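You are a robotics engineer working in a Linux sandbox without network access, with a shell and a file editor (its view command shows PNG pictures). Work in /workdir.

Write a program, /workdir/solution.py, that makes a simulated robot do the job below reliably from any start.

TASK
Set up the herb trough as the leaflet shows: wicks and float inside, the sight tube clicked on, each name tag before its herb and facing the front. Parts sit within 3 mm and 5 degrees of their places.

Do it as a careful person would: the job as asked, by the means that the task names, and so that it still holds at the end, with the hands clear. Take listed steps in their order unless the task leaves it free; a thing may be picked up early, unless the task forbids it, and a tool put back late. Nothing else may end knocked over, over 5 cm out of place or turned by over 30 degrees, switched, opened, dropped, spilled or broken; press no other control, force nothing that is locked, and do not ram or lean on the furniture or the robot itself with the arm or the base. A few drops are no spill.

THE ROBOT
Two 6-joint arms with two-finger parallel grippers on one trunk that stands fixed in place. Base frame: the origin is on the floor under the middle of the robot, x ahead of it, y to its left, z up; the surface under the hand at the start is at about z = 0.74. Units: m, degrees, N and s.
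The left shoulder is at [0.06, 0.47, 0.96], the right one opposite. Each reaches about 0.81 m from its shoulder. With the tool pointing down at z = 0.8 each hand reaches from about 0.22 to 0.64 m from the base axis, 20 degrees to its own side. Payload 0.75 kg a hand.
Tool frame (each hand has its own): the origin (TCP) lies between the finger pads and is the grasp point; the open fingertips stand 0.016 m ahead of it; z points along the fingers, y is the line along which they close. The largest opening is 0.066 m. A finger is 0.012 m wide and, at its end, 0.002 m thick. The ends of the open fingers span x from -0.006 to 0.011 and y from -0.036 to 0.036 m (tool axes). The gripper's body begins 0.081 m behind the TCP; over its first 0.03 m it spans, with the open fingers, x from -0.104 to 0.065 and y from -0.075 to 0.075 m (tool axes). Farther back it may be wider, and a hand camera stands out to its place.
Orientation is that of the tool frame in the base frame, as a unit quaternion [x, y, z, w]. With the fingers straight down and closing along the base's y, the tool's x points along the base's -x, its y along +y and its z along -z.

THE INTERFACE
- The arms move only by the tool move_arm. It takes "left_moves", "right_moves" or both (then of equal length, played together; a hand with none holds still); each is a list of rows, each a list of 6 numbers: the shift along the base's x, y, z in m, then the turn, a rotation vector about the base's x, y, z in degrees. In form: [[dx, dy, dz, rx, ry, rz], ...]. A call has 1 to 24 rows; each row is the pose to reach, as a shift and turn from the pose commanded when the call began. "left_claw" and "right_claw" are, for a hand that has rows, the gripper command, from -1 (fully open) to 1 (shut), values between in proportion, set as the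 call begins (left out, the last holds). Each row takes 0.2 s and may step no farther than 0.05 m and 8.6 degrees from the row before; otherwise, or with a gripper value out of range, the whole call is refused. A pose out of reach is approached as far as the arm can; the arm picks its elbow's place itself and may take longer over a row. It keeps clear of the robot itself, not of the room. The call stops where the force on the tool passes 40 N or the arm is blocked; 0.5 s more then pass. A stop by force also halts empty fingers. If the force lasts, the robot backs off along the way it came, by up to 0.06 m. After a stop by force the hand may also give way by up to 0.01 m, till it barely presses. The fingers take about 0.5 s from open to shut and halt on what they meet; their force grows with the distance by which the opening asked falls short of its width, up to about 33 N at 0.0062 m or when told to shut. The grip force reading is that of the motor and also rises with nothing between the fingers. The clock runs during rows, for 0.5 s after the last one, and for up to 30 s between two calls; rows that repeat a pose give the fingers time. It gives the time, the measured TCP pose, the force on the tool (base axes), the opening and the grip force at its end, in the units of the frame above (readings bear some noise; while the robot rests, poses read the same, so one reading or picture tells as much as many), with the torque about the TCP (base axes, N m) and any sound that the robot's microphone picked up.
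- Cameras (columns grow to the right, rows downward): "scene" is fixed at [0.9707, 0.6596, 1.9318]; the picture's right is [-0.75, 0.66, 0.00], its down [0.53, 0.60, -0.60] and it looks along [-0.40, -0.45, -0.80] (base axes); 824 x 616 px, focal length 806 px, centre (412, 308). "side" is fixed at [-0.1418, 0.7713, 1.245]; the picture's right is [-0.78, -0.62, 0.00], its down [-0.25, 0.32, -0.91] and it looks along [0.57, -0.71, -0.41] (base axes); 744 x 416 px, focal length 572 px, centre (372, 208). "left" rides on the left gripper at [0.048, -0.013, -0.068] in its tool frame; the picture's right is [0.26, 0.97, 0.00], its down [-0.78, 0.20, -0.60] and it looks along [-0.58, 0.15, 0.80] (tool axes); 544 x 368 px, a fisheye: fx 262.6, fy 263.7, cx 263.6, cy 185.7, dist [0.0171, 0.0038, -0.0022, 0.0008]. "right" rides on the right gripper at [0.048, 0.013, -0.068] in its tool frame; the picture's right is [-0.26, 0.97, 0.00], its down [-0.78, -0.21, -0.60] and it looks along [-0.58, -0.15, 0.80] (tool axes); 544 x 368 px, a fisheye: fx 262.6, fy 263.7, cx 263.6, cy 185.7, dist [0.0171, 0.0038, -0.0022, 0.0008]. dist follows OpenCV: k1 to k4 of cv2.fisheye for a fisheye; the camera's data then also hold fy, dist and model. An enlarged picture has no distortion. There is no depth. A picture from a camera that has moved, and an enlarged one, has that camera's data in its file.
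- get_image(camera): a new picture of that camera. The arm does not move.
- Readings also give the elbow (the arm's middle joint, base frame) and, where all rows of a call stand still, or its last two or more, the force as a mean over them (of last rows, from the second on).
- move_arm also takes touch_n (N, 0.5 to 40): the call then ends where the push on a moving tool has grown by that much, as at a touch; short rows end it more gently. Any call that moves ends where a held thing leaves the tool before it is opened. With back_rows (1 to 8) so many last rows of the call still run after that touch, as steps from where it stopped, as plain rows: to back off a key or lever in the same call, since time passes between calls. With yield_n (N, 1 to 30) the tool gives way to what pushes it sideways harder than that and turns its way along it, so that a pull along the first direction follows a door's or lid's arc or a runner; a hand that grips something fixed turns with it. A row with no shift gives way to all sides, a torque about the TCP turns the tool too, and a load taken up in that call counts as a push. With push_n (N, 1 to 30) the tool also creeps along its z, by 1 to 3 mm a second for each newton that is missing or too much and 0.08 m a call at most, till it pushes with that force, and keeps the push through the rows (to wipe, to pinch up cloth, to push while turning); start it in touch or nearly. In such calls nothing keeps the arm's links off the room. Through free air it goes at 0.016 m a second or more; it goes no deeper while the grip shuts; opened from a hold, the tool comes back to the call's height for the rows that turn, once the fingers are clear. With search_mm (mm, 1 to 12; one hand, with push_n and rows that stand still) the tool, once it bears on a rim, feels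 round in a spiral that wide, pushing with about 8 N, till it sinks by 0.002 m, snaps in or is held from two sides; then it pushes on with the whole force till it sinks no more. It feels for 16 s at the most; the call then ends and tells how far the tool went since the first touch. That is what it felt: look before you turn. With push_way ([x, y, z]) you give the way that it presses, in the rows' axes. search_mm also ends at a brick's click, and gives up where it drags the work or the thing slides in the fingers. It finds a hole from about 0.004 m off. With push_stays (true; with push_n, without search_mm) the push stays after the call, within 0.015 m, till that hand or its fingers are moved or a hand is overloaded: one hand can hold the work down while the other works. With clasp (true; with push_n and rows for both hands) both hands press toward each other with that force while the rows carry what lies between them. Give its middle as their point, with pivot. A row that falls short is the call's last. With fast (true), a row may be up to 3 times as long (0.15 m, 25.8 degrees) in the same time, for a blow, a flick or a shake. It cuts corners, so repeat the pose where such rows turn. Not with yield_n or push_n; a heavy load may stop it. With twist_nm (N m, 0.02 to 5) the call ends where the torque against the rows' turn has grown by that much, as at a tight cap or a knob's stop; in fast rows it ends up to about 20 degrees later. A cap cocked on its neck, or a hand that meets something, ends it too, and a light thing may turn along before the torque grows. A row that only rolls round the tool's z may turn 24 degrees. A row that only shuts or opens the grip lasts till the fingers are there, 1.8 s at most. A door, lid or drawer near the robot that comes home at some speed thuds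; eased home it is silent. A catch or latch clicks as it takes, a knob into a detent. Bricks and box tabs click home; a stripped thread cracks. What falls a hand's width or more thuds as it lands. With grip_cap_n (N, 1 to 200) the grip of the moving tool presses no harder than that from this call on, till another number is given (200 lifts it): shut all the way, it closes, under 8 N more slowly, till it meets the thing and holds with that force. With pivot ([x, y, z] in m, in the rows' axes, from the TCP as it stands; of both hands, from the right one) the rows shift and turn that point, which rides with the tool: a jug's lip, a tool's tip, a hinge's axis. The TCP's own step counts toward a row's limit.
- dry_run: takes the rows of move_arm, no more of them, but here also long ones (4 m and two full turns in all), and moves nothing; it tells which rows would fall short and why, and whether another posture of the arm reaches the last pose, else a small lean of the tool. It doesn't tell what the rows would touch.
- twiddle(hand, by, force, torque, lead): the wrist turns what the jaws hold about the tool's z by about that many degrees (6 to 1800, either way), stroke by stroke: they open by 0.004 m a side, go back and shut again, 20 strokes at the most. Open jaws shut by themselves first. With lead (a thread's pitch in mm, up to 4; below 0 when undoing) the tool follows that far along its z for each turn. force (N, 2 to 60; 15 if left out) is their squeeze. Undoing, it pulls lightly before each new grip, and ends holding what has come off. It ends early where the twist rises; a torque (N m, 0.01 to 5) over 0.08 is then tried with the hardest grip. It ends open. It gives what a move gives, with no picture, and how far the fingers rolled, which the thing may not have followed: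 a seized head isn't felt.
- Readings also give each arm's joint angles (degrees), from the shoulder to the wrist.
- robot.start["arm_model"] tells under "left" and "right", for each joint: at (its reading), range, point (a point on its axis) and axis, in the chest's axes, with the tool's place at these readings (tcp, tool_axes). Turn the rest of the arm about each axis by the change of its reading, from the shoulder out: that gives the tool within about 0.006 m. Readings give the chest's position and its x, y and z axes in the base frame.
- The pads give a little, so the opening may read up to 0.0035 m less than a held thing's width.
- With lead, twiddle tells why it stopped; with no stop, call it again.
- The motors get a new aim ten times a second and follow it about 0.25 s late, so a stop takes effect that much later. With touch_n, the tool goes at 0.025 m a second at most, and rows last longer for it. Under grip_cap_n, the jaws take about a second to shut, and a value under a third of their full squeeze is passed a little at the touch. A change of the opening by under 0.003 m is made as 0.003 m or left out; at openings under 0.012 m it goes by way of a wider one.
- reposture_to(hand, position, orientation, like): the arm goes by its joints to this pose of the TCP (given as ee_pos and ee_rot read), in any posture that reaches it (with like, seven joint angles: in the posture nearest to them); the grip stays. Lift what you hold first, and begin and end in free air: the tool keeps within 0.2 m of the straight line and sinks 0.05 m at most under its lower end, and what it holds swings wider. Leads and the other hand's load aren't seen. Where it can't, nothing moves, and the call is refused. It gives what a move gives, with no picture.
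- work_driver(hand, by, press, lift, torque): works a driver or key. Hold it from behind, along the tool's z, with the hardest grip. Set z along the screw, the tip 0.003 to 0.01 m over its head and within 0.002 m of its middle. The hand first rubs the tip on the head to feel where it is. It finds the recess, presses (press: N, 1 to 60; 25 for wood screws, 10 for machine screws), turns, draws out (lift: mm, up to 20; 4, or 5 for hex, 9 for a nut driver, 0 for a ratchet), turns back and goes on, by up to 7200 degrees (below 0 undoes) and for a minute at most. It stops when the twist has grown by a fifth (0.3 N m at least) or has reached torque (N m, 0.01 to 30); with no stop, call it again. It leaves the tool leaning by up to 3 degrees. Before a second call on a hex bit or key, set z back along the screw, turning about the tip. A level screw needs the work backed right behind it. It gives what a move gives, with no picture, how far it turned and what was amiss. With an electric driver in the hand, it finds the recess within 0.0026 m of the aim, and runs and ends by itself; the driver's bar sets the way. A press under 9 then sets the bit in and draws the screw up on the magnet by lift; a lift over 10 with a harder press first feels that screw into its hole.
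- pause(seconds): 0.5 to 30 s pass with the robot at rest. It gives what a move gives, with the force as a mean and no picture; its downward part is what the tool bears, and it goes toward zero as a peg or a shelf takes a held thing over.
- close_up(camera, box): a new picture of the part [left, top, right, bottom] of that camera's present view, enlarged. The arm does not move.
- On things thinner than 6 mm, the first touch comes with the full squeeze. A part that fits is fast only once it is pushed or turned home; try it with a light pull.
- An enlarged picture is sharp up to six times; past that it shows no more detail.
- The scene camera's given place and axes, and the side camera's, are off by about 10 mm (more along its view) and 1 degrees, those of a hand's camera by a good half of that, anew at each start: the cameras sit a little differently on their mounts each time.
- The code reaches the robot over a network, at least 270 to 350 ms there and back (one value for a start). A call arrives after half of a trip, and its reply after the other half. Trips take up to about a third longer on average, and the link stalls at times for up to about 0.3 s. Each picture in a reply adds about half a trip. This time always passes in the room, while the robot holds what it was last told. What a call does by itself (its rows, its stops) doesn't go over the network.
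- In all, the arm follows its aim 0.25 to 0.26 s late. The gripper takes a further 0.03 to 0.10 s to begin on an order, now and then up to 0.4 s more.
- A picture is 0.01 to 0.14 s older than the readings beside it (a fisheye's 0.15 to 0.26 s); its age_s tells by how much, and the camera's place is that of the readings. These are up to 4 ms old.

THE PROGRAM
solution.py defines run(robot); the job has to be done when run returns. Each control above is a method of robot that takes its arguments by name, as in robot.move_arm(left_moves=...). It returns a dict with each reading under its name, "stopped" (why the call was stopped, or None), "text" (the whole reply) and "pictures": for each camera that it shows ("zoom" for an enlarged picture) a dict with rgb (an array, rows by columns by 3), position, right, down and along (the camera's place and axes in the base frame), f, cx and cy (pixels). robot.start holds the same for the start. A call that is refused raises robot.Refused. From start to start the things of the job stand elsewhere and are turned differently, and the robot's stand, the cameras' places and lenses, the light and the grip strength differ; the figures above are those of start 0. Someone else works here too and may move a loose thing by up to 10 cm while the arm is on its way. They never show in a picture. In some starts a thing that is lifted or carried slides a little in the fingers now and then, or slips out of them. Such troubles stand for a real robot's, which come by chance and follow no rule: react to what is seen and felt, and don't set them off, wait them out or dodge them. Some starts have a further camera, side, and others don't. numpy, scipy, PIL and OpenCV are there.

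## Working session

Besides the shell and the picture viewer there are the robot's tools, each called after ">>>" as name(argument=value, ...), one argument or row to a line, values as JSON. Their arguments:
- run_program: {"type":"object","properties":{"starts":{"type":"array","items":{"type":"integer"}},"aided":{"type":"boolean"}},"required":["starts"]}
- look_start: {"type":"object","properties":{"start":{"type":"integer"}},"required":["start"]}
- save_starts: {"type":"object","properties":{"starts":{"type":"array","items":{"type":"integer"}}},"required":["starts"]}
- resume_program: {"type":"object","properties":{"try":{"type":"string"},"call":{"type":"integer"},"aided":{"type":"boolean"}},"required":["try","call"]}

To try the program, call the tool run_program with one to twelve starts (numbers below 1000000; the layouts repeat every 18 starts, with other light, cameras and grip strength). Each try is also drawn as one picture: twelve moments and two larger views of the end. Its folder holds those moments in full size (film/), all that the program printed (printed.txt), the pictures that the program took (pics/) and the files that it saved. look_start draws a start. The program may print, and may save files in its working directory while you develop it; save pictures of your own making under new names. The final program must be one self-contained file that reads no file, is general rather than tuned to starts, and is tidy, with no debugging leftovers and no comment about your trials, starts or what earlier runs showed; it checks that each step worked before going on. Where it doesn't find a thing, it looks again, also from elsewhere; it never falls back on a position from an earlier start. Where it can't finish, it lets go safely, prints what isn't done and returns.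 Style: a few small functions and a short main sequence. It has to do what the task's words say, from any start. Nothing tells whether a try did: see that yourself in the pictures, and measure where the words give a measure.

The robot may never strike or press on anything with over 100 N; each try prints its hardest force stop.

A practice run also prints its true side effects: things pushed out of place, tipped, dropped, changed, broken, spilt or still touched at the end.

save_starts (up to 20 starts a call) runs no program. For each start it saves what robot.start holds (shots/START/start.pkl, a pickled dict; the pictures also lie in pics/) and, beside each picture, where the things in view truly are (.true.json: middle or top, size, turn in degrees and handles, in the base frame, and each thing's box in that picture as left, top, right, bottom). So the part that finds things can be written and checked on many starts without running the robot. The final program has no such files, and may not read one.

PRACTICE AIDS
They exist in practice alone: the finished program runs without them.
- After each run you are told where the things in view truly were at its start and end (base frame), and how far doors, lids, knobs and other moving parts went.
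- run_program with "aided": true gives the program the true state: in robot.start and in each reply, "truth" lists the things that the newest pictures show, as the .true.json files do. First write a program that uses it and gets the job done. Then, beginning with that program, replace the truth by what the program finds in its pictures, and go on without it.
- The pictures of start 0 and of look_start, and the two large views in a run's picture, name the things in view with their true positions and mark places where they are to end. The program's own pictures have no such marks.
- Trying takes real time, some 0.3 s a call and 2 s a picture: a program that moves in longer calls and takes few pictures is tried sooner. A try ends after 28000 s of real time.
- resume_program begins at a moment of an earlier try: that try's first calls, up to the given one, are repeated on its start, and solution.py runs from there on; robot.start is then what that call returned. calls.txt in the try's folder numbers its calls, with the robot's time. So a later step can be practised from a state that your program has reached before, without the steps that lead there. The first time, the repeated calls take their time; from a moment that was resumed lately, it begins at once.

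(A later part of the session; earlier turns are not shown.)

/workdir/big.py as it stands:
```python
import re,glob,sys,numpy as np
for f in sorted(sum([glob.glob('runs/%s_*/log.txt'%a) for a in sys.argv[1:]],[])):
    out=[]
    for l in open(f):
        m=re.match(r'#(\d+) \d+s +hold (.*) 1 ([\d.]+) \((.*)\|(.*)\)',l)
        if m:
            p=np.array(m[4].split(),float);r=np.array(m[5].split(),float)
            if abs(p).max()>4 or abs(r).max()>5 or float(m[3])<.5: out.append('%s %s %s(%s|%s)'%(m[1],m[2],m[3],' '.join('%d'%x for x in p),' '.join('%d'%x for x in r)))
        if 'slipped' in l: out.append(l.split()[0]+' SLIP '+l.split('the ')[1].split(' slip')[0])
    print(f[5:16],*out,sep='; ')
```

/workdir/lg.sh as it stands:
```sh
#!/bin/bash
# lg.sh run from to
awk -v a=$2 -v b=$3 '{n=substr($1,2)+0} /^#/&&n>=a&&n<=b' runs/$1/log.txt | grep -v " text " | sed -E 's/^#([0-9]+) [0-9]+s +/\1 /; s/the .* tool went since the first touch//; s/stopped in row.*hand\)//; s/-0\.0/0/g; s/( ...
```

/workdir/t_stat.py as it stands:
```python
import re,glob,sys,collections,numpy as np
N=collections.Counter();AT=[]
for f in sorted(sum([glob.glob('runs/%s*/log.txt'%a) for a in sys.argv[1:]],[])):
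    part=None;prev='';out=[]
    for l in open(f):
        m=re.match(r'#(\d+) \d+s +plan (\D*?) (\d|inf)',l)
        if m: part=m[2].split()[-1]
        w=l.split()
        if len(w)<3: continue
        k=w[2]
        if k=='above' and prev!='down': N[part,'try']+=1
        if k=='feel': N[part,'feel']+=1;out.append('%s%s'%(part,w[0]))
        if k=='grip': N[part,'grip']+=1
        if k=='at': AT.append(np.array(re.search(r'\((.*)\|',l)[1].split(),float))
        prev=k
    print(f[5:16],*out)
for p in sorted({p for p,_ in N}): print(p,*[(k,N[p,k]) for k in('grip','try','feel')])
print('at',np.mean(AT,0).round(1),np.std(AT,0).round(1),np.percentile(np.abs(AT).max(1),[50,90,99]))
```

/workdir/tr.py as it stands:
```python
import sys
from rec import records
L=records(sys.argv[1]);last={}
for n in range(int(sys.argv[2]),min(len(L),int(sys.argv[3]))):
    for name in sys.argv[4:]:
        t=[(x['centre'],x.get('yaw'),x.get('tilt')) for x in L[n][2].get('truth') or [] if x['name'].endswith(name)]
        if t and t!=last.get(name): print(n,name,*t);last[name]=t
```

```bash
cd /workdir; ./lg.sh 017_start41 150 260 | grep -A40 "plan float"; python3 tr.py runs/017_start41 150 230 float; python3 t_stat.py 017; python3 big.py 017
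```

```text
169 plan float 2.1 l w4 l0/e65>l0/e56 [0.288, 036, .74] r w4 l20/e90>l19/e59 [0.567, -.126, .745]
172 confirm float 1 .97 (-.1 -.1 -.1|.0 0 .3)
175 at (.1 .1 .8|.2 -.1 -.1) [ 4. -3.  1.]
176 grip gap 3.4 32.0
178 hold float 1 .97 (-.2 -.7 1.2|.3 .2 -.1)
180 hold float 1 .97 (.0 0 .2|0 .3 0)
182 hold float 1 .97 (0 0 .1|.0 .1 0)
183 above (1.3 -.2 4.6|-.1 .0 .2) [ 1. -1.  3.]
185 down (1.0 .4 -2.3|-.1 .0 .2) [ 1. -2.  2.] -.3 .7
189 confirm float 1 .00 (.0 .0 .0|.0 .0 .0)
198 confirm trough 3 .88 (1.3 .9 -.1|.1 -.2 -.3)
198 confirm float 3 .00 (.0 .0 .0|.0 .0 .0)
198 find float .50 None
257 confirm deck 6 .98 (0 .0 -.1|-.1 .0 0)
257 confirm basil pot 6 .82 (-.3 -.2 .2|-.4 .1 -.6)
257 confirm chives pot 5 .97 (.2 -.1 -.1|0 0 -.3)
257 confirm sage pot 6 .94 (-.2 -.5 -.1|.3 .0 .1)
257 confirm basil tag 6 .99 (0 .0 .2|0 0 .3)
257 confirm chives tag 6 .99 (0 -.1 -.1|.0 .0 .1)
257 confirm sage tag 6 .98 (0 .2 0|.0 0 -.2)
257 confirm sight tube 6 .97 (.0 -.1 -.1|0 0 .5)
257 find float .50 None
150 float ([0.534, 0.229, 0.793], 91.0, 0)
176 float ([0.535, 0.229, 0.793], 91.0, 0)
177 float ([0.535, 0.229, 0.824], 91.0, 0)
179 float ([0.29, -0.035, 0.816], 113.0, 0)
181 float ([0.291, -0.034, 0.802], 113.0, 0)
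183 float ([0.291, -0.035, 0.791], 113.0, 0)
184 float ([0.29, -0.034, 0.787], 113.0, 0)
185 float ([0.291, -0.035, 0.784], 113.0, 0)
186 float ([0.29, -0.034, 0.784], 113.0, 0)
187 float ([0.169, -0.017, 0.086], 103.0, 41)
193 float ([0.169, -0.018, 0.086], 103.0, 41)
208 float ([0.169, -0.018, 0.087], 103.0, 41)
017_start37 wick#98 deck#273 tag#441
017_start38 wick#120 deck#277 deck#278
017_start39
017_start41 wick#109 wick#145
017_start47 deck#222
017_start49 wick#122 wick#156 tube#326
017_start54
017_start61 tube#291
017_start64
017_start66 deck#263
017_start68 deck#411 deck#412 deck#443 pot#587
017_start71 wick#126 tube#320
deck ('grip', 15) ('try', 14) ('feel', 8)
float ('grip', 23) ('try', 23) ('feel', 0)
pot ('grip', 42) ('try', 40) ('feel', 1)
tag ('grip', 39) ('try', 39) ('feel', 1)
trough ('grip', 4) ('try', 0) ('feel', 0)
tube ('grip', 23) ('try', 23) ('feel', 3)
wick ('grip', 43) ('try', 43) ('feel', 7)
at [ 0.1  0.  -0. ] [0.7 0.7 1. ] [0.8   1.2   3.584]
017_start37
017_start38
017_start39; 223 deck 0.96(3 0 4|0 11 0); 225 deck 0.97(2 0 2|0 6 0)
017_start41
017_start47
017_start49; 369 basil pot 0.85(2 0 5|0 0 0)
017_start54
017_start61
017_start64
017_start66; 327 basil pot 0.93(-4 0 -1|0 0 0)
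017_start68; 354 deck 0.00(0 0 0|0 0 0); #355 SLIP deck; #444 SLIP deck
017_start71; 357 basil pot 0.89(0 0 4|0 -1 0); #439 SLIP sage pot; #475 SLIP sage pot; 515 sage pot 0.84(-1 0 5|0 -3 0); 566 basil tag 0.00(0 0 0|0 0 0); 568 basil tag 0.00(0 0 0|0 0 0)
```

```bash
cd /workdir; ls; wc -l src/*.py; cat build.py; cat dev_log.py
```

```text
__pycache__
an1.py
an2.py
an3.py
an4.py
an5.py
an6.py
an7.py
big.py
build.py
data
dev_exp.py
dev_log.py
dev_survey.py
draw.py
ed.py
fake.py
kin.py
lagdata.py
lg.sh
lib0.py
mont.py
mv.py
off.py
par.sh
pics
plot.py
rec.py
replay.py
rtext.py
runs
seg.py
sfm.py
shots
solution.py
src
src_v1
start0
t_48.py
t_askew.py
t_bare.py
t_body.py
t_c.py
t_cal.py
t_col.py
t_dk.py
t_dump.py
t_edge.py
t_find.py
t_flat.py
t_gauge.py
t_hard.py
t_kal.py
t_lag.py
t_lag2.py
t_lev.py
t_lev2.py
t_low.py
t_miss.py
t_piece.py
t_plan.py
t_servo.py
t_shape.py
t_stat.py
t_text.py
t_tru.py
t_votes.py
t_w.py
t_why.py
t_why2.py
tab.py
tr.py
v
  135 src/10_geometry.py
  210 src/20_shapes.py
  112 src/30_view.py
  172 src/35_arm.py
  123 src/40_calibrate.py
  171 src/50_fit.py
  137 src/55_find.py
   63 src/60_clutter.py
  169 src/65_plan.py
  153 src/70_bench.py
  286 src/80_job.py
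 1731 total
import glob,sys
s=''.join(open(f).read() for f in sorted(glob.glob('/workdir/src/[0-9]*.py')))
for d in sys.argv[1:]: s+='\n\n'+open(d).read()
open('/workdir/solution.py','w').write(s);compile(s,'solution.py','exec');print(s.count('\n'),'lines')
import sys,os,pickle,time; sys.path.insert(0,'/workdir')
from rec import Rec
exec(open('/workdir/draw.py').read())
_D={}
def WRAP(robot):
    _D['r']=robot if type(robot).__name__ in('Replay','Fake') else Rec(robot);_D['f']=open('log.txt','w');os.makedirs('dbg',exist_ok=True);return _D['r']
def _s(d): return '(%s|%s)'%(' '.join('%.1f'%x for x in d[:3]/MM),' '.join('%.1f'%x for x in d[3:]/DEG))
def LOG(*a): print('#%d %.0fs'%(_D['r'].n,_D['r'].t),*a,file=_D['f'],flush=True)
def DEBUG(kind,*a):
    r=_D['r']
    if r.n>950 or getattr(r,'pics',0)>270: raise KeyboardInterrupt
    if kind=='find': LOG(kind,a[0].name,'%.2f'%a[1],None if a[0].pose is None else (apply(a[0].pose,a[0].middle).round(3).tolist(),'' if a[0].upright else 'lying'))
    elif kind=='start': _D['b']=a[0]
    elif kind=='bench': pickle.dump([(x.chain.__dict__,x.mount,x.read_mount) for x in a[0].arms],open('cal.pkl','wb'))
    elif kind in('confirm','hold'):
        p,sh,d,V=a;LOG(' ',kind,p.name,len(V),'%.2f'%sh,_s(d))
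        if V: cv2.imwrite('dbg/%03d_%s_%s.jpg'%(r.n,kind,p.name.replace(' ','')),np.hstack([cv2.resize(overlay(p,v,_D['b'].others(p)),(544,544)) if len(V)<5 else show(p,v,_D['b'].others(p),250) for v in V])[...,::-1])
    elif kind=='grip': LOG(' ',kind,'gap %.1f'%(a[1].gap/MM),a[1].reading[a[1].name+'_grip_force'])
    elif kind=='holds':
        if norm(a[1][:3])<.02: LOG(' ',kind,a[0].name,_s(a[1]))
    elif kind=='lower': _D.setdefault('low',[]).append('%.1f'%(a[0]/MM))
    elif kind=='feel': LOG('  feel',*[l for l in a[0].reading['text'].split('\n') if 'first touch' in l or 'stopped' in l or 'slid' in l])
    elif kind in('above','down','at'):
        p,arm,G,f=a;_D['floor']=G@arm.hold if kind!='at' else np.eye(4);t=arm.reading['text'];LOG(' ',kind,_s(difference(G@shift(f),arm.tool@shift(f))),np.round(arm.reading[arm.name+'_contact_force'],0),*[l for l in t.split('\n') if 'heard' in l.lower()],*_D.pop('low',[]))
    elif kind=='plan':
        p,c,m=a;LOG(kind,p.name,'%.1f'%c,*['%s w%d %s>%s %s'%(arm.name[0],g.width/MM,*['l%d/e%d'%(np.arccos(min(1,-T[2,2]))/DEG*np.sign(-T[2,0]),arm.chain.joints(T)[2]/DEG) for T in(p0.pose@s0@g.tool,pl.pose@s1@g.tool)],pl.pose[:3,3].round(3).tolist()) for arm,g,p0,pl,s0,s1 in m],'cpu %.0f'%time.process_time())
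    elif kind!='cand': LOG(kind,*a)
_run=run;_print=print
def print(*a,**k): _print(*a,**k) if k else LOG('PRINT',*a)
def run(robot):
    import traceback
    try: _run(robot)
    except (Exception,KeyboardInterrupt) as e: LOG('CRASH',traceback.format_exc());_print('CRASH',repr(e))
    T=[l.split('PRINT')[1].strip()[:150] for l in open('log.txt') if 'PRINT' in l];_print(dict(collections.Counter(T)))
```

```bash
cd /workdir; cat src/80_job.py
```

```text
# ---------------------------------------------------------------- handling

def grasp(bench, arm, part, grip, lift):
    def tool(distance=0.0):
        return withdrawn(part.pose @ grip.tool, distance)

    bench.go(arm, arm.chain.joints(tool(lift)), grip.opening)
    planned = tool()
    bench.confirm(part, arm.look(apply(part.pose, part.skin)))
    bench.doubtful.add(part)
    if abs(tool() - planned).max() > 0.3:
        raise Failed(f'the {part.name} is turned another way')
    if arm.gap > grip.opening + 2 * MM:
        arm.set_gap(grip.opening)
    arm.settle(tool(lift), PAD, 1.5 * MM, 4 * MM)
    bench.views = []
    arm.glide(arm.line(tool(4 * MM)), speed=0.06)
    arm.settle(tool(), PAD, 1.2 * MM, MM, rounds=4)
    if apply(tool(), hand_points(arm.side, grip.width))[:, 2].min() < apply(part.pose, part.skin)[:, 2].min() + 1.3 * MM:
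        arm.follow(arm.line(shift(-2.5 * MM * Z) @ tool()), speed=0.03)  # a flat thing is taken with the fingertips on the table
    DEBUG('at', part, arm, tool(), PAD)
    arm.set_gap(0)
    DEBUG('grip', part, arm)
    if abs(arm.gap - grip.width + 1.2 * MM) > 2 * MM + 0.03 * grip.width:
        raise Failed(f'the {part.name} was missed')
    offset = difference(shift(PAD), inv(arm.tool) @ tool() @ shift(PAD)) * [1, 0, 1, 0, 1, 0]
    arm.load, arm.hold, part.sunk = part, moved(shift(PAD), offset) @ shift(-PAD) @ inv(grip.tool), 0.0


def release(arm, gap, lift):
    """Stops pushing, opens the fingers and draws them off."""
    arm.load = None
    arm.follow([arm.joints])
    arm.set_gap(gap)
    arm.glide(arm.line(withdrawn(arm.tool, lift)), speed=0.08)


def insert(arm, place, seated, entry):
    """Leads the held part through each gate of a place till the tool has its seated pose; returns whether it got there."""
    part = arm.load

    def height(point=entry):
        return apply(arm.tool, point)[2] - apply(seated, point)[2]

    def home(point=entry):
        return not place.host or part.fast and height(point) < min(5 * MM, place.gates[-1] / 2)

    def passes(gate, floor, above):
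        arm.settle(shift((gate + above) * Z) @ seated, entry, (0.7 if place.host else 2) * MM, 2 * MM, min(1.2 * DEG, MM / part.radius))
        DEBUG('above', part, arm, seated, entry)
        arm.lower(shift(floor * Z) @ seated)
        DEBUG('down', part, arm, seated, entry)
        return not place.host or height() < gate - 3 * MM

    for gate, floor in zip(place.gates, [*np.add(place.gates[1:], 4 * MM), -3 * MM]):
        if not any(passes(gate, floor, above) for above in (3 * MM, 5 * MM)) or height() > floor + 7 * MM:
            break
    for push in (16, 26):
        if not home() and not part.fast and height() < place.gates[0] - 2 * MM:
            arm.follow(arm.line(shift(-2 * MM * Z) @ arm.tool), speed=0.03, push=push)
            DEBUG('down', part, arm, seated, entry)
    for _ in range(2):
        if not home():
            arm.feel(6 if part.fast else 24)
            DEBUG('down', part, arm, seated, entry)
    return home() or home(PAD)


def put(bench, arm, grip, place, symmetry):
    part = arm.load

    def tool(height=0.0):
        return shift(height * Z) @ place.pose @ symmetry @ inv(arm.hold)

    bench.go(arm, arm.chain.joints(tool(place.lift)))
    for _ in range(3):
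        for height in (place.gates[0] + 16 * MM, place.gates[0] + 4 * MM):
            view = arm.look()
            bench.check_hold(arm, view)
            if place.host and part is not bench.deck:
                bench.confirm(place.host, view)
            arm.glide(arm.line(tool(height)), speed=0.08)
        if insert(arm, place, tool(), apply(arm.hold @ inv(symmetry), part.entry)):
            break
        arm.follow(arm.line(shift((tool(place.lift) - arm.tool)[2, 3] * Z) @ arm.tool), speed=0.06)
    else:
        bench.doubtful.add(place.host)
        raise Failed(f'the {part.name} does not go into its place')
    part.pose, part.sunk = place.pose @ symmetry, place.gates[-1]
    release(arm, grip.opening, place.lift)
    view = arm.look()
    if place.host and not bench.follow(place.host, [view]):
        bench.doubtful.add(place.host)
    part.pose = place.pose @ symmetry
    if bench.follow(part, [view], slack(1.5, 1, 0.5, 0.08 / part.radius)) > 0.65 and place.holds(part):
        bench.doubtful.discard(part)


def carry(bench, part, move):
    """Makes one move; a part that cannot be set down where it should goes back where it came from."""
    arm = move.arm
    part.pose = part.pose @ move.first_symmetry
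    grasp(bench, arm, part, move.grip, move.start.lift)
    arm.follow(arm.line(withdrawn(arm.tool, move.start.lift)), speed=0.06)
    bench.check_hold(arm, arm.look(apply(arm.tool @ arm.hold, part.skin)))
    tools = move.end.pose @ move.last_symmetry @ np.array([move.grip.tool, inv(arm.hold)])
    planned, actual = posture_cost(arm, tools, move.end.lift)
    try:
        if norm(difference(*tools)[3:]) > 5 * DEG and actual > planned + 1:
            raise Failed(f'the {part.name} has turned in the fingers')
        put(bench, arm, move.grip, move.end, move.last_symmetry)
    finally:
        if arm.load:
            put(bench, arm, move.grip, move.start, move.first_symmetry)


def pull(bench, distance):
    """Drags the trough toward the robot by its front wall; returns whether there was a way to."""
    host = bench.host
    holds, goal = list(itertools.product(bench.arms, host.handles)), Place(shift(-distance * X) @ host.pose)
    cost, moves = plan_moves(host, holds, Place(host.pose), [], [goal], bench.others(host, bench.trough), bench.clutter)
    DEBUG('plan', host, cost, moves)
    if not moves:
        return False
    arm, grip = moves[0][:2]
    grasp(bench, arm, host, grip, goal.lift)
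    arm.follow(arm.line(shift(2 * MM * Z - distance * X) @ arm.tool), speed=0.04)
    host.pose = goal.pose
    bench.pulled += distance
    bench.note(host)
    release(arm, grip.opening, goal.lift)
    return True


def let_go(bench):
    """Sets down whatever the hands hold, opens them and raises them."""
    for arm in bench.arms:
        with contextlib.suppress(Failed):
            if arm.load:
                arm.lower(shift((TABLE - apply(arm.tool @ arm.hold, arm.load.skin)[:, 2].min()) * Z) @ arm.tool)
                arm.load.pose = arm.tool @ arm.hold
        with contextlib.suppress(Failed):
            if arm.load or arm.tool[2, 3] < REST[2] - 0.08:
                release(arm, min(arm.gap + 10 * MM, WIDEST), 0.04)


# ---------------------------------------------------------------- the job

def route(bench, part, goals, others):
    """The cost and the moves of the best way to bring a part to one of the goals, past the other parts."""
    holds = [(arm, grip) for arm in bench.arms for grip in part.grips
             if all(piece.distance(apply(grip.tool, hand_body(arm.side))).min() > 4 * MM for piece in part.solids)]
    here = Place(part.pose, gates=(part.sunk,))
    if norm((part.pose - goals[0].pose)[:3, 3]) < 0.025:
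        here.lift = goals[0].lift
    cost, moves = plan_moves(part, holds, here, [], goals, others, bench.clutter)
    if cost < 2 or part is bench.deck:
        return cost, moves
    stops = resting_places(part, others, bench.clutter)
    if part in bench.tags:
        stops += [Place(slot.offset @ turn('z', spin), slot.host, slot.gates, slot.lift) for slot in tag_slots(bench)
                  for spin in (0, np.pi) if all(norm((slot.pose - other.pose)[:3, 3]) > 0.03 for other in others)]
    return plan_moves(part, holds, here, stops, goals, others, bench.clutter)


def clearing(bench, part, goal, distance):
    """What the part's way would cost with the trough that much nearer and loose parts gone, and the room that this needs."""
    trough = bench.trough
    room = [apply(shift(-ahead * X) @ trough.pose, trough.skin) for ahead in np.arange(0.02, distance + 0.03, 0.015) if distance]
    others = [copy.copy(other) if other in bench.assembly else other for other in bench.others(part, *movable(bench))]
    for other in set(others) - set(bench.parts):
        other.pose = shift(-distance * X) @ other.pose
    cost, moves = route(bench, part, [Place(shift(-distance * X) @ goal.pose, lift=goal.lift)], others)
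    for move in moves[:1]:
        room += list(hand_sweep(move.arm, move.grip, part.pose @ move.first_symmetry @ move.grip.tool, move.start.lift))
    return cost + 600 * distance ** 2, np.concatenate(room or [np.zeros((1, 3))]), distance


def movable(bench):
    """The loose parts that can be stood anywhere on the table."""
    return bench.others(bench.deck, *bench.tags, *bench.assembly)


def make_room(bench, part, goal, cost):
    """Moves one thing out of the part's way, if that is worth it; returns whether it did."""

    def in_the_way(room):
        return [other for other in movable(bench) if other is not part and clearance(room, [other]).min() < 6 * MM]

    options = [clearing(bench, part, goal, distance) for distance in (0, 0.03, 0.045, 0.075) if bench.pulled + distance < 0.08]
    best, room, distance = min(((price + 1.5 * len(in_the_way(room)), room, distance) for price, room, distance in options),
                               key=lambda option: option[0])
    DEBUG('room', [round(float(option[0]), 1) for option in options], distance, [other.name for other in in_the_way(room)])
    if not best + 0.5 < cost:
        return False
    for other in in_the_way(room):
        places = [place for place in resting_places(other, bench.others(other), bench.clutter)
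                  if norm(room - apply(place.pose, other.middle)).min() > other.radius + 0.03]
        price, moves = route(bench, other, places, bench.others(other)) if places else (np.inf, [])
        DEBUG('plan', other, price, moves)
        if moves:
            carry(bench, other, moves[0])
            return True
    return distance > 0 and not in_the_way(room) and pull(bench, distance)


def install(bench, part, goal):
    """Brings a part to its place, move by move, and looks and plans anew whenever something goes wrong."""
    for arm in bench.arms:
        arm.tried = []
    for _ in range(16):
        try:
            bench.update(part)
            if part.fast and goal.holds(part):
                bench.assembly[part] = bench.assembly[goal.host] @ inv(goal.host.pose) @ part.pose
                return
            cost, moves = route(bench, part, [goal], bench.others(part))
            DEBUG('plan', part, cost, moves)
            if cost > 2 + len(moves) and make_room(bench, part, goal, cost):
                continue
            if not moves:
                part.pose = None
                raise Failed(f'the {part.name} seems out of reach')
            carry(bench, part, moves[0])
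        except Failed as trouble:
            print(f'Trying again: {trouble}.')
            bench.doubtful |= {part, bench.host}
            let_go(bench)
            if part.pose is not None and norm((part.pose - goal.pose)[:2, 3]) < 0.012:  # it will have dropped into its place
                part.pose = goal.pose
    raise Hopeless(f'the {part.name} could not be put in its place')


def complete(bench, steps):
    """Puts some parts in their places, then looks them over and does again what does not hold."""
    for _ in range(3):
        for part, goal in steps:
            if part not in bench.assembly:
                install(bench, part, goal)
        views = bench.inspect(bench.host)
        for part, goal in steps:
            if bench.follow(part, views, loose_slack(part)) < 0.7 or not goal.holds(part):
                bench.examine(part)
                if part.pose is None or not goal.holds(part):
                    del bench.assembly[part]
        if all(part in bench.assembly for part, _ in steps):
            return
    raise Hopeless('some parts do not stay in their places')


def seat(host, at, height, gates, lift):
    return Place(shift(np.r_[at, height] * MM), host, np.multiply(gates, MM), lift * MM)


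def tag_slots(bench):
    return [seat(bench.deck, at, 2, [13], 32) for at in TAG_PLACES]


def assemble(bench):
    """The steps of the leaflet."""
    trough, deck = bench.trough, bench.deck
    bench.update(trough)
    wicks = sorted(bench.wicks, key=lambda wick: np.inf if wick.pose is None else wick.pose[0, 3] + (not wick.upright))
    sockets = [seat(trough, at, 5, [11], 80) for at in reversed(POT_PLACES)]
    complete(bench, [*zip(wicks, sockets), (bench.float, seat(trough, GAUGE_PLACE, 5, [11.5], 80))])
    install(bench, deck, seat(trough, (0, 0), 58, [35, 8], 52))
    install(bench, bench.tube, seat(deck, GAUGE_PLACE, 15, [8], 40))
    holes = [seat(deck, at, -21, [36], 55) for at in POT_PLACES]
    complete(bench, [*zip(bench.pots, holes), *zip(bench.tags, tag_slots(bench))])


def run(robot):
    robot = WRAP(robot)
    bench = Bench(robot)
    DEBUG('start', bench)
    try:
        assemble(bench)
        print('The herb trough is set up.')
    except (Failed, Hopeless) as trouble:
        let_go(bench)
        print(f'Given up: {trouble}. Not in place:', ', '.join(part.name for part in bench.parts if part not in bench.assembly))
    for arm in bench.arms:
        with contextlib.suppress(Failed):
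            bench.park(arm)
```

```bash
cd /workdir; cat src/10_geometry.py src/20_shapes.py src/30_view.py
```

```text
"""Sets up the self-watering herb trough with two arms and their hand cameras.

Lengths are in metres and angles in radians; a pose is a 4 x 4 matrix in the base frame.
"""
import collections
import contextlib
import copy
import functools
import itertools

import cv2
import numpy as np
from scipy import ndimage
from scipy.spatial import ConvexHull
from scipy.spatial.transform import Rotation

MM = 1e-3
DEG = np.pi / 180
X, Y, Z = np.eye(3)
TABLE = 0.740
BOARD = 0.749
WIDEST = 0.066


class Failed(Exception):
    """A step did not work."""


class Hopeless(Exception):
    """A step did not work, and trying again would not help."""


# ---------------------------------------------------------------- geometry

def turn(axis, angle):
    """Poses turned about the x, y or z axis; angle may be an array."""
    i, j = {'x': (1, 2), 'y': (2, 0), 'z': (0, 1)}[axis]
    pose = np.zeros(np.shape(angle) + (4, 4)) + np.eye(4)
    pose[..., i, i] = pose[..., j, j] = np.cos(angle)
    pose[..., j, i] = np.sin(angle)
    pose[..., i, j] = -np.sin(angle)
    return pose


def shift(offset):
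    pose = np.zeros(np.shape(offset)[:-1] + (4, 4)) + np.eye(4)
    pose[..., :3, 3] = offset
    return pose


def motion(step):
    """The pose given by a shift and a rotation vector."""
    pose = shift(step[:3])
    pose[:3, :3] = cv2.Rodrigues(np.array(step[3:], float))[0]
    return pose


def difference(start, end):
    """The shift and the rotation vector, in base axes, that lead from one pose to another."""
    spin = Rotation.from_matrix(end[:3, :3] @ start[:3, :3].T).as_rotvec()
    return np.r_[end[:3, 3] - start[:3, 3], spin]


def moved(pose, step):
    """The pose after a shift and a turn about its own origin, both in base axes."""
    return shift(pose[:3, 3]) @ motion(step) @ shift(-pose[:3, 3]) @ pose


def apply(pose, points):
    return points @ pose[:3, :3].T + pose[:3, 3]


def carried(poses, points):
    """Where the points are for each of several poses."""
    return points @ poses[..., :3, :3].swapaxes(-1, -2) + poses[..., None, :3, 3]


def norm(vectors):
    return np.linalg.norm(vectors, axis=-1)


def unit(vectors):
    return vectors / (norm(vectors)[..., None] + 1e-12)


def grid(*axes):
    """Every combination of the given coordinates, one to a row."""
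    return np.stack(np.meshgrid(*axes, indexing='ij'), -1).reshape(-1, len(axes))


def scatter(count, dimensions):
    """Points spread evenly between -1 and 1, the first one in the middle."""
    return (np.arange(count)[:, None] * np.sqrt([2, 3, 5, 7, 11, 13][:dimensions]) + 0.5) % 1 * 2 - 1


inv = np.linalg.inv


class Chain:
    """Kinematics of one arm, with errors in its joint zeros, its mounting and its link lengths."""
    SPREAD = np.r_[np.array([1, 1, 1, 4, 4, 4]) * DEG, [1.5 * MM] * 3, [0.5 * DEG] * 3, [0.4 * MM] * 2]
    LIMITS = np.array([[-165, -95, 22, -120, 8, -163], [165, 66, 168, 120, 119, 163]]) * DEG
    CRANK = np.arctan2(0.05955, 0.3)
    HAND = 0.1998

    def __init__(self, shoulder, errors=0 * SPREAD):
        self.zeros = errors[:6]
        self.base = shift(shoulder) @ motion(errors[6:12])
        self.upper, self.fore = errors[12:] + [np.hypot(0.05955, 0.3), 0.3]

    def elbow(self, joints):
        a = (joints + self.zeros).T
        upper_arm = turn('y', a[1] + self.CRANK) @ shift(self.upper * Z)
        return self.base @ turn('z', a[0]) @ upper_arm @ turn('y', a[2] - self.CRANK)

    def tool(self, joints):
        a = (joints + self.zeros).T
        wrist = turn('z', a[3]) @ turn('y', a[4]) @ turn('z', a[5])
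        return self.elbow(joints) @ shift(self.fore * Z) @ wrist @ shift(self.HAND * Z)

    def joints(self, tool):
        local = inv(self.base) @ tool
        x, y, z = (local[..., :3, 3] - self.HAND * local[..., :3, 2]).T
        cosine = (x * x + y * y + z * z - self.upper ** 2 - self.fore ** 2) / (2 * self.upper * self.fore)
        bend = np.arccos(np.clip(cosine, -1, 1))
        waist = np.arctan2(y, x)
        lean = np.arctan2(np.hypot(x, y), z)
        lean = lean - np.arctan2(self.fore * np.sin(bend), self.upper + self.fore * np.cos(bend))
        w = turn('y', -lean - bend) @ turn('z', -waist) @ local
        return np.stack([waist, lean - self.CRANK, bend + self.CRANK,
                         np.arctan2(w[..., 1, 2], w[..., 0, 2]), np.arccos(np.clip(w[..., 2, 2], -1, 1)),
                         np.arctan2(w[..., 2, 1], -w[..., 2, 0])], -1) - self.zeros

    def allows(self, joints, slack=0):
        return ((joints > self.LIMITS[0] - slack) & (joints < self.LIMITS[1] + slack)).all(-1)


# ---------------------------------------------------------------- shapes, given in mm

def ring(z, radius, half_x=0, half_y=0, at=(0, 0)):
    """A level circle, or a rectangle whose corners have that radius."""
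    angles = (np.arange(4)[:, None] + np.linspace(0, 1, 6 if radius < 15 else 10)) * np.pi / 2
    corners = np.maximum([half_x - radius, half_y - radius], 0) * [[1, 1], [-1, 1], [-1, -1], [1, -1]]
    points = (corners[:, None] + radius * np.stack([np.cos(angles), np.sin(angles)], -1)).reshape(-1, 2)
    return np.c_[points + at, np.full(len(points), z)]


def lathe(*profile, at=(0, 0)):
    return np.concatenate([ring(z, radius, at=at) for z, radius in profile])


def spread_out(points, spacing):
    """A few of the points, such that none of the rest is farther than that from them."""
    chosen, nearest = [], 1 + norm(points - points.mean(0))
    while nearest.max() > spacing:
        chosen.append(nearest.argmax())
        nearest = np.minimum(nearest, norm(points - points[chosen[-1]]))
    return points[chosen]


class Piece:
    """A convex piece. One with a colour is looked for in pictures; a solid one hides things and is kept clear of."""

    def __init__(self, colour, corners, solid=True):
        self.corners = np.unique(np.round(corners, 6), axis=0) * MM
        self.low, self.high = self.corners.min(0), self.corners.max(0)
        self.flat = self.low[2] == self.high[2]
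        self.colour, self.solid = colour, solid and not self.flat
        if not self.flat:
            self.hull = ConvexHull(self.corners)
            self.faces = np.unique(self.hull.equations.round(5), axis=0)

    def distance(self, points):
        """About how far outside the points lie, in the piece's own frame; below zero inside."""
        return (points @ self.faces[:, :3].T + self.faces[:, 3]).max(-1)

    def hides(self, eye, points):
        """Whether the piece lies between the eye and each point, in the piece's own frame."""
        start = self.faces[:, :3] @ eye + self.faces[:, 3] + 0.1 * MM
        rate = (points - eye) @ self.faces[:, :3].T + 1e-12
        cut = -start / rate
        return np.where(rate < 0, cut, 0).max(1, initial=0) < np.where(rate > 0, cut, 1).min(1, initial=1)

    def skin(self, spacing):
        """Points all over the surface, no farther than that from each other."""
        parts = min(30, 2 + int(norm(self.high - self.low) / spacing))
        shares = grid(*[range(parts + 1)] * 3)
        points = shares[shares.sum(1) == parts] / parts @ self.corners[self.hull.simplices]
        return spread_out(points.reshape(-1, 3), spacing)


def finger_sections(gap, levels):
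    """Corners of the cross-sections of both fingers, in the tool's frame."""
    table = np.array([(-80, -24, 22, 8, 27), (-53, -32, 32, 7, 27), (-35, -25, 26, 5, 25), (16, -4, 8, 0, 2)])
    bounds = np.array([np.interp(levels, table[:, 0], column) for column in table.T]).T
    finger = np.concatenate([grid(np.linspace(*row[1:3], 5), row[3:5], row[:1]) for row in bounds]) * MM + gap / 2 * Y
    return np.array([finger, finger * [1, -1, 1]])


@functools.cache
def hand_body(side):
    """Points on the rail, camera, motor, bracket and wrist of a hand, in the tool's frame."""
    blocks = [grid([-24, 14], [-75, 75], [-103, -76]), grid([40, 67], [-16 - 13 * side, 16 - 13 * side], [-96, -68]),
              grid([-62, 45], [-22, 22], [-132, -100]),
              [(x, y, z) for x, z in ((-63, -114), (-105, -94), (-116, -118), (-75, -138)) for y in (-27, 27)],
              grid([-38, 38], [-30, 30], [-230, -132])]
    return spread_out(np.concatenate([Piece(None, corners).skin(6 * MM) for corners in blocks]), 10 * MM)


@functools.lru_cache
def hand_points(side, gap):
    return np.r_[finger_sections(gap, np.linspace(-72, 16, 12)).reshape(-1, 3), hand_body(side)]


POT_PLACES = [(-100, 14.5), (-20, 14.5), (60, 14.5)]
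TAG_PLACES = [(-100, -40), (-20, -40), (60, -40)]
GAUGE_PLACE = (118, 22)
HERBS = {'basil': 'white', 'chives': 'yellow', 'sage': 'blue'}
SPINS = turn('z', np.arange(0, 360, 10) * DEG)
PAD = np.array([2, 0, 10]) * MM  # the middle of the fingertips, in the tool's frame

Grip = collections.namedtuple('Grip', 'tool width opening cost')


def grips(point, width, leans, spins=(0,), cost=0.0):
    """Ways to pinch a part at a point, with the tool leaning by so many degrees from the part's upright."""
    return [Grip(shift(np.multiply(point, MM)) @ turn('z', spin * DEG) @ turn('y', np.pi - lean * DEG) @ shift(-PAD),
                 width * MM, min((width + 12) * MM, WIDEST), cost + min((lean - 5) / 45, 1, key=abs) ** 4)
            for lean in leans for spin in spins]


def lying(radius):
    return shift(radius * MM * Z) @ turn('y', np.pi / 2)


class Part:
    """A thing of the job. Its origin is the middle of its foot."""
    stances = [np.eye(4)]  # the ways it may rest on a level surface
    symmetries = np.eye(4)[None]
    entry = np.zeros(3)  # the point that has to be aimed best
    play = 5 * DEG  # how far it may lean in its place
    sunk = 0.0  # how much of its foot is hidden in a socket
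    fast = True  # false for a part that has yet to be clicked on
    LEANS = range(-60, 61, 5)
    ACROSS = (-120, -105, -90, -75, 75, 90, 105, 120)

    def __init__(self, name, pieces):
        self.name, self.pieces, self.colour, self.pose = name, pieces, pieces[0].colour, None
        self.solids = [piece for piece in pieces if piece.solid]
        self.skin = np.concatenate([piece.skin(4 * MM + 0.04 * norm(piece.high - piece.low)) for piece in self.solids])
        self.middle = (self.skin.min(0) + self.skin.max(0)) / 2
        self.radius = norm(self.skin - self.middle).max()

    @property
    def upright(self):
        return abs(self.pose[2, 2]) > 0.9


class Trough(Part):
    handles = [grip for x in range(-60, 61, 30) for grip in grips((x, -56.5, 64), 11.2, range(-40, 41, 10), (0, 180), abs(x) / 60)]

    def __init__(self):
        pieces = [Piece('clay', np.r_[ring(0, 7, 149.6, 61.3), ring(74.3, 7, 149.7, 61.7)], solid=False),
                  Piece('dark', ring(74.3, 5, 146, 58))]
        for side in (1, -1):
            pieces += [Piece(None, grid([-146, 146], [side * 57, side * 61], [1, 74])),
                       Piece(None, grid([-146, 146], [side * 51, side * 57], [62, 68])),
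                       Piece(None, grid([side * 145, side * 149], [-57, 57], [1, 74]))]
        for at in POT_PLACES:
            pieces += [Piece('light', ring(16, 10.5, at=at)), Piece('dark', ring(15.5, 6.6, at=at))]
        pieces += [Piece('light', ring(16.5, 17.3, at=GAUGE_PLACE)), Piece('dark', ring(16, 13.7, at=GAUGE_PLACE))]
        super().__init__('trough', pieces)


class Deck(Part):
    entry = np.r_[GAUGE_PLACE, 0] * MM / 2
    play = 0.9 * DEG
    grips = [grip for x, z, cost in ((20, 12.5, 0), (-60, 12.5, 0.5), (20, 14.5, 2), (-60, 14.5, 3))
             for grip in grips((x, 14.5, z), 31, range(-45, 46, 5), (90, 270), cost)]
    handles = [grip for x, _ in POT_PLACES for grip in grips((x, -36.5, 10), 51, range(-30, 31, 10), (0, 180), abs(x) / 60)]

    def __init__(self):
        pieces = [Piece('grey', np.r_[ring(8, 7, 144.8, 57), ring(15, 7, 144.8, 57)]),
                  Piece(None, lathe((0, 7.5), (22.8, 7.5), at=GAUGE_PLACE)), Piece('any', ring(15.1, 11, at=(118, -28)))]
        for colour, hole, slot in zip(HERBS.values(), POT_PLACES, TAG_PLACES):
            pieces += [Piece(colour, ring(15.1, 33.7, at=hole)), Piece('dark', ring(15.1, 0, 7.4, 2.2, at=slot))]
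        super().__init__('deck', pieces)


class Wick(Part):
    stances = [np.eye(4), lying(6)]
    symmetries = np.r_[SPINS, SPINS @ shift(41 * MM * Z) @ turn('y', np.pi)]
    grips = [*grips((0, 0, 31), 12, Part.LEANS), *grips((-2, 0, 22), 12, [90], cost=0.2),
             *grips((-4.2, 0, 22), 12, [70, 80], cost=1), *grips((4.2, 0, 22), 12, [-70, -80], cost=1),
             *grips((-4, 0, 32), 12, range(35, 70, 5), cost=0.3), *grips((4, 0, 32), 12, range(-65, -30, 5), cost=0.3)]

    def __init__(self):
        super().__init__('wick', [Piece('pale', lathe((0, 4.5), (1.5, 6), (39.5, 6), (41, 4.5)))])


class Float(Part):
    stances = [np.eye(4), lying(13)]
    symmetries = SPINS
    grips = [*grips((0, 0, 76), 4.5, Part.LEANS), *grips((0, 0, 19), 26, [*Part.LEANS, *Part.ACROSS], cost=0.5)]

    def __init__(self):
        super().__init__('float', [Piece('pale', lathe((0, 11.5), (1.5, 13), (28.5, 13))),
                                   Piece('red', lathe((28.5, 2.3), (87, 2.3), (88.3, 1)))])


class Tube(Part):
    fast = False
    stances = [np.eye(4), lying(11)]
    symmetries = SPINS
    grips = grips((0, 0, 34), 22, [*Part.LEANS, *Part.ACROSS])

    def __init__(self):
        super().__init__('sight tube', [Piece('green', lathe((42, 11.1), (47.2, 11.1), (50, 8.3))),
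                                        Piece('any', lathe((0, 11.1), (42, 11.1)))])


class Pot(Part):
    stances = [np.eye(4), lying(29.5)]
    symmetries = SPINS
    grips = [*grips((0, 0, 48), 58, [*Part.LEANS, *Part.ACROSS]),
             *grips((0, 0, 12), 48, [*range(-150, -85, 5), *range(90, 155, 5)], cost=1)]

    def __init__(self, herb):
        super().__init__(f'{herb} pot', [Piece(HERBS[herb], lathe((36, 29.5), (56, 29.5))),
                                         Piece(HERBS[herb], lathe((0, 20.3), (23, 25), (36, 25.5))),
                                         Piece('dark', ring(56.1, 26.5)),
                                         Piece(None, lathe((56, 12), (78, 24), (108, 24), (114, 16)))])


class Tag(Part):
    sunk = 13 * MM
    stances = [np.eye(4), *(shift(2 * MM * Z) @ turn('x', np.array([np.pi, -np.pi]) / 2))]
    grips = [*grips((0, 0, 27), 4, Part.LEANS, (0, 180)), *grips((0, 0, 27), 44, Part.LEANS, (90, 270), 0.5),
             *(grip for side, spin in itertools.product((1, -1), (1, -1))  # for a tag that lies flat
               for y, z, leans in ((7.4, 32, np.arange(35, 61, 5)), (6.3, 28, np.array([75, 105])), (4.9, 25, np.array([90])))
               for grip in grips((0, -side * y, z), 44, side * spin * leans, [90 * spin], 1))]

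    def __init__(self, herb):
        super().__init__(f'{herb} tag', [Piece(HERBS[herb], grid([-22, 22], [-2, 2], [13, 37])),
                                         Piece(HERBS[herb], grid([-7, 7], [-2, 2], [0, 13]))])


# ---------------------------------------------------------------- pictures

def tone(rgb, colour):
    """How much pixels look like a colour; above zero they count as it."""
    red, green, blue = np.moveaxis(np.log(rgb.astype(np.float32) + 8), -1, 0)
    u, v = red - green, green - blue
    return {
        'white': lambda: 0.34 - np.hypot(u - 0.08, v - 0.05) + 0.2 * np.minimum(green - 5, 0),
        'grey': lambda: 0.2 - np.hypot(u + 0.04, v + 0.04) + 0.3 * np.minimum(green - 4.2, 0),
        'blue': lambda: -0.6 * u - 0.8 * v - 0.22,
        'yellow': lambda: np.minimum(v - 2.2 * u - 0.3, 4 * u + 0.5),
        'green': lambda: 2 * np.minimum(v, 0) - u - 0.15,
        'red': lambda: u - 1.3 * v - 0.25,
        'clay': lambda: u - 0.8 * v - 0.12,
        'wood': lambda: np.minimum(np.minimum(v - 0.24, v - 0.95 * u), 2.2 * u + 0.2 - v),
        'light': lambda: green,
        'dark': lambda: -green,
    }[colour.replace('pale', 'white')]()


def reported_camera(picture):
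    pose = shift(picture['position'])
    axes = np.array([picture['right'], picture['down'], picture['along']]).T
    pose[:3, :3] = Rotation.from_matrix(axes).as_matrix()
    return pose


class View:
    """An enlarged, undistorted picture from a hand camera."""

    def __init__(self, arm, picture):
        self.arm, self.gap, self.rgb = arm, arm.gap, picture['rgb']
        self.focal, self.centre = picture['f'], np.array([picture['cx'], picture['cy']]) - 0.5
        self.reported = reported_camera(picture)
        self.read_mount = inv(arm.read_pose()) @ self.reported
        self.masks = {}
        self.locate()

    def locate(self):
        self.joints = self.arm.nominal.joints(self.reported @ inv(self.arm.read_mount))
        self.tool = self.arm.chain.tool(self.joints)
        self.pose = self.tool @ self.arm.mount
        self.eye = self.pose[:3, 3]

    def unobscured(self):
        """The pixels that the hand's own fingers leave free."""
        free = np.ones(self.rgb.shape[:2], np.uint8)
        for finger in finger_sections(self.gap, np.linspace(-80, 16, 25)):
            points = apply(self.tool, (finger[:, None] + grid(*[[-MM, MM]] * 3)).reshape(-1, 3))
            pixels = self.pixels(points[self.depth(points) > 5 * MM])
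            cv2.fillConvexPoly(free, cv2.convexHull(pixels.astype(np.int32)), 0)
        return free

    def beside(self, parts):
        """The pixels that neither the fingers nor the parts cover."""
        free = self.unobscured.copy()
        for points in (apply(part.pose, piece.corners) for part in parts for piece in part.solids):
            if self.depth(points).max() > 0.02:
                pixels = self.pixels(points[self.depth(points) > 0.02])
                cv2.fillConvexPoly(free, cv2.convexHull(pixels.astype(np.int32)), 0)
        return cv2.erode(free, np.ones((5, 5)))

    def mask(self, colour):
        if colour not in self.masks:
            self.masks[colour] = np.packbits(tone(self.rgb, colour) > 0)
        return np.unpackbits(self.masks[colour], count=self.rgb[..., 0].size).reshape(self.rgb.shape[:2])

    def depth(self, points):
        return (points - self.eye) @ self.pose[:3, 2]

    def pixels(self, points):
        local = (points - self.eye) @ self.pose[:3, :3]
        return local[..., :2] / np.maximum(local[..., 2:], 5 * MM) * self.focal + self.centre

    def rays(self, pixels):
        """Lines of sight in the camera's axes."""
        return np.concatenate([(pixels - self.centre) / self.focal, np.ones_like(pixels[..., :1])], -1)

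    def on_level(self, pixels, height):
        rays = self.rays(pixels) @ self.pose[:3, :3].T
        return self.eye + rays * (height - self.eye[2]) / np.minimum(rays[..., 2:], -1e-3)

    def frames(self, pixels, margin=3):
        return ((pixels > margin) & (pixels < np.array(self.rgb.shape[1::-1]) - 1 - margin)).all(-1)

    def colours(self, pixels):
        """The colours at a table of pixels."""
        return cv2.remap(self.rgb, pixels.astype(np.float32), None, cv2.INTER_LINEAR, borderMode=cv2.BORDER_REPLICATE)

    def shows(self, points, parts):
        """Whether each point is in the picture, with neither a finger nor one of the parts before it."""
        pixels = self.pixels(points)
        seen = self.frames(pixels)
        seen[seen] = self.unobscured[tuple(pixels[seen].astype(int).T[::-1])] > 0
        seen[seen] = in_sight(self.eye, points[seen], parts)
        return seen


def in_sight(eye, points, parts):
    """Whether none of the parts lies between the eye and each point."""
    seen, ways = np.ones(len(points), bool), unit(points - eye)
    for part in parts:
        towards = apply(part.pose, part.middle) - eye
        near = (ways @ towards) ** 2 > towards @ towards - part.radius ** 2
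        if near.any():
            local = inv(part.pose)
            for piece in part.solids:
                seen[near] &= ~piece.hides(apply(local, eye), apply(local, points[near]))
    return seen
```

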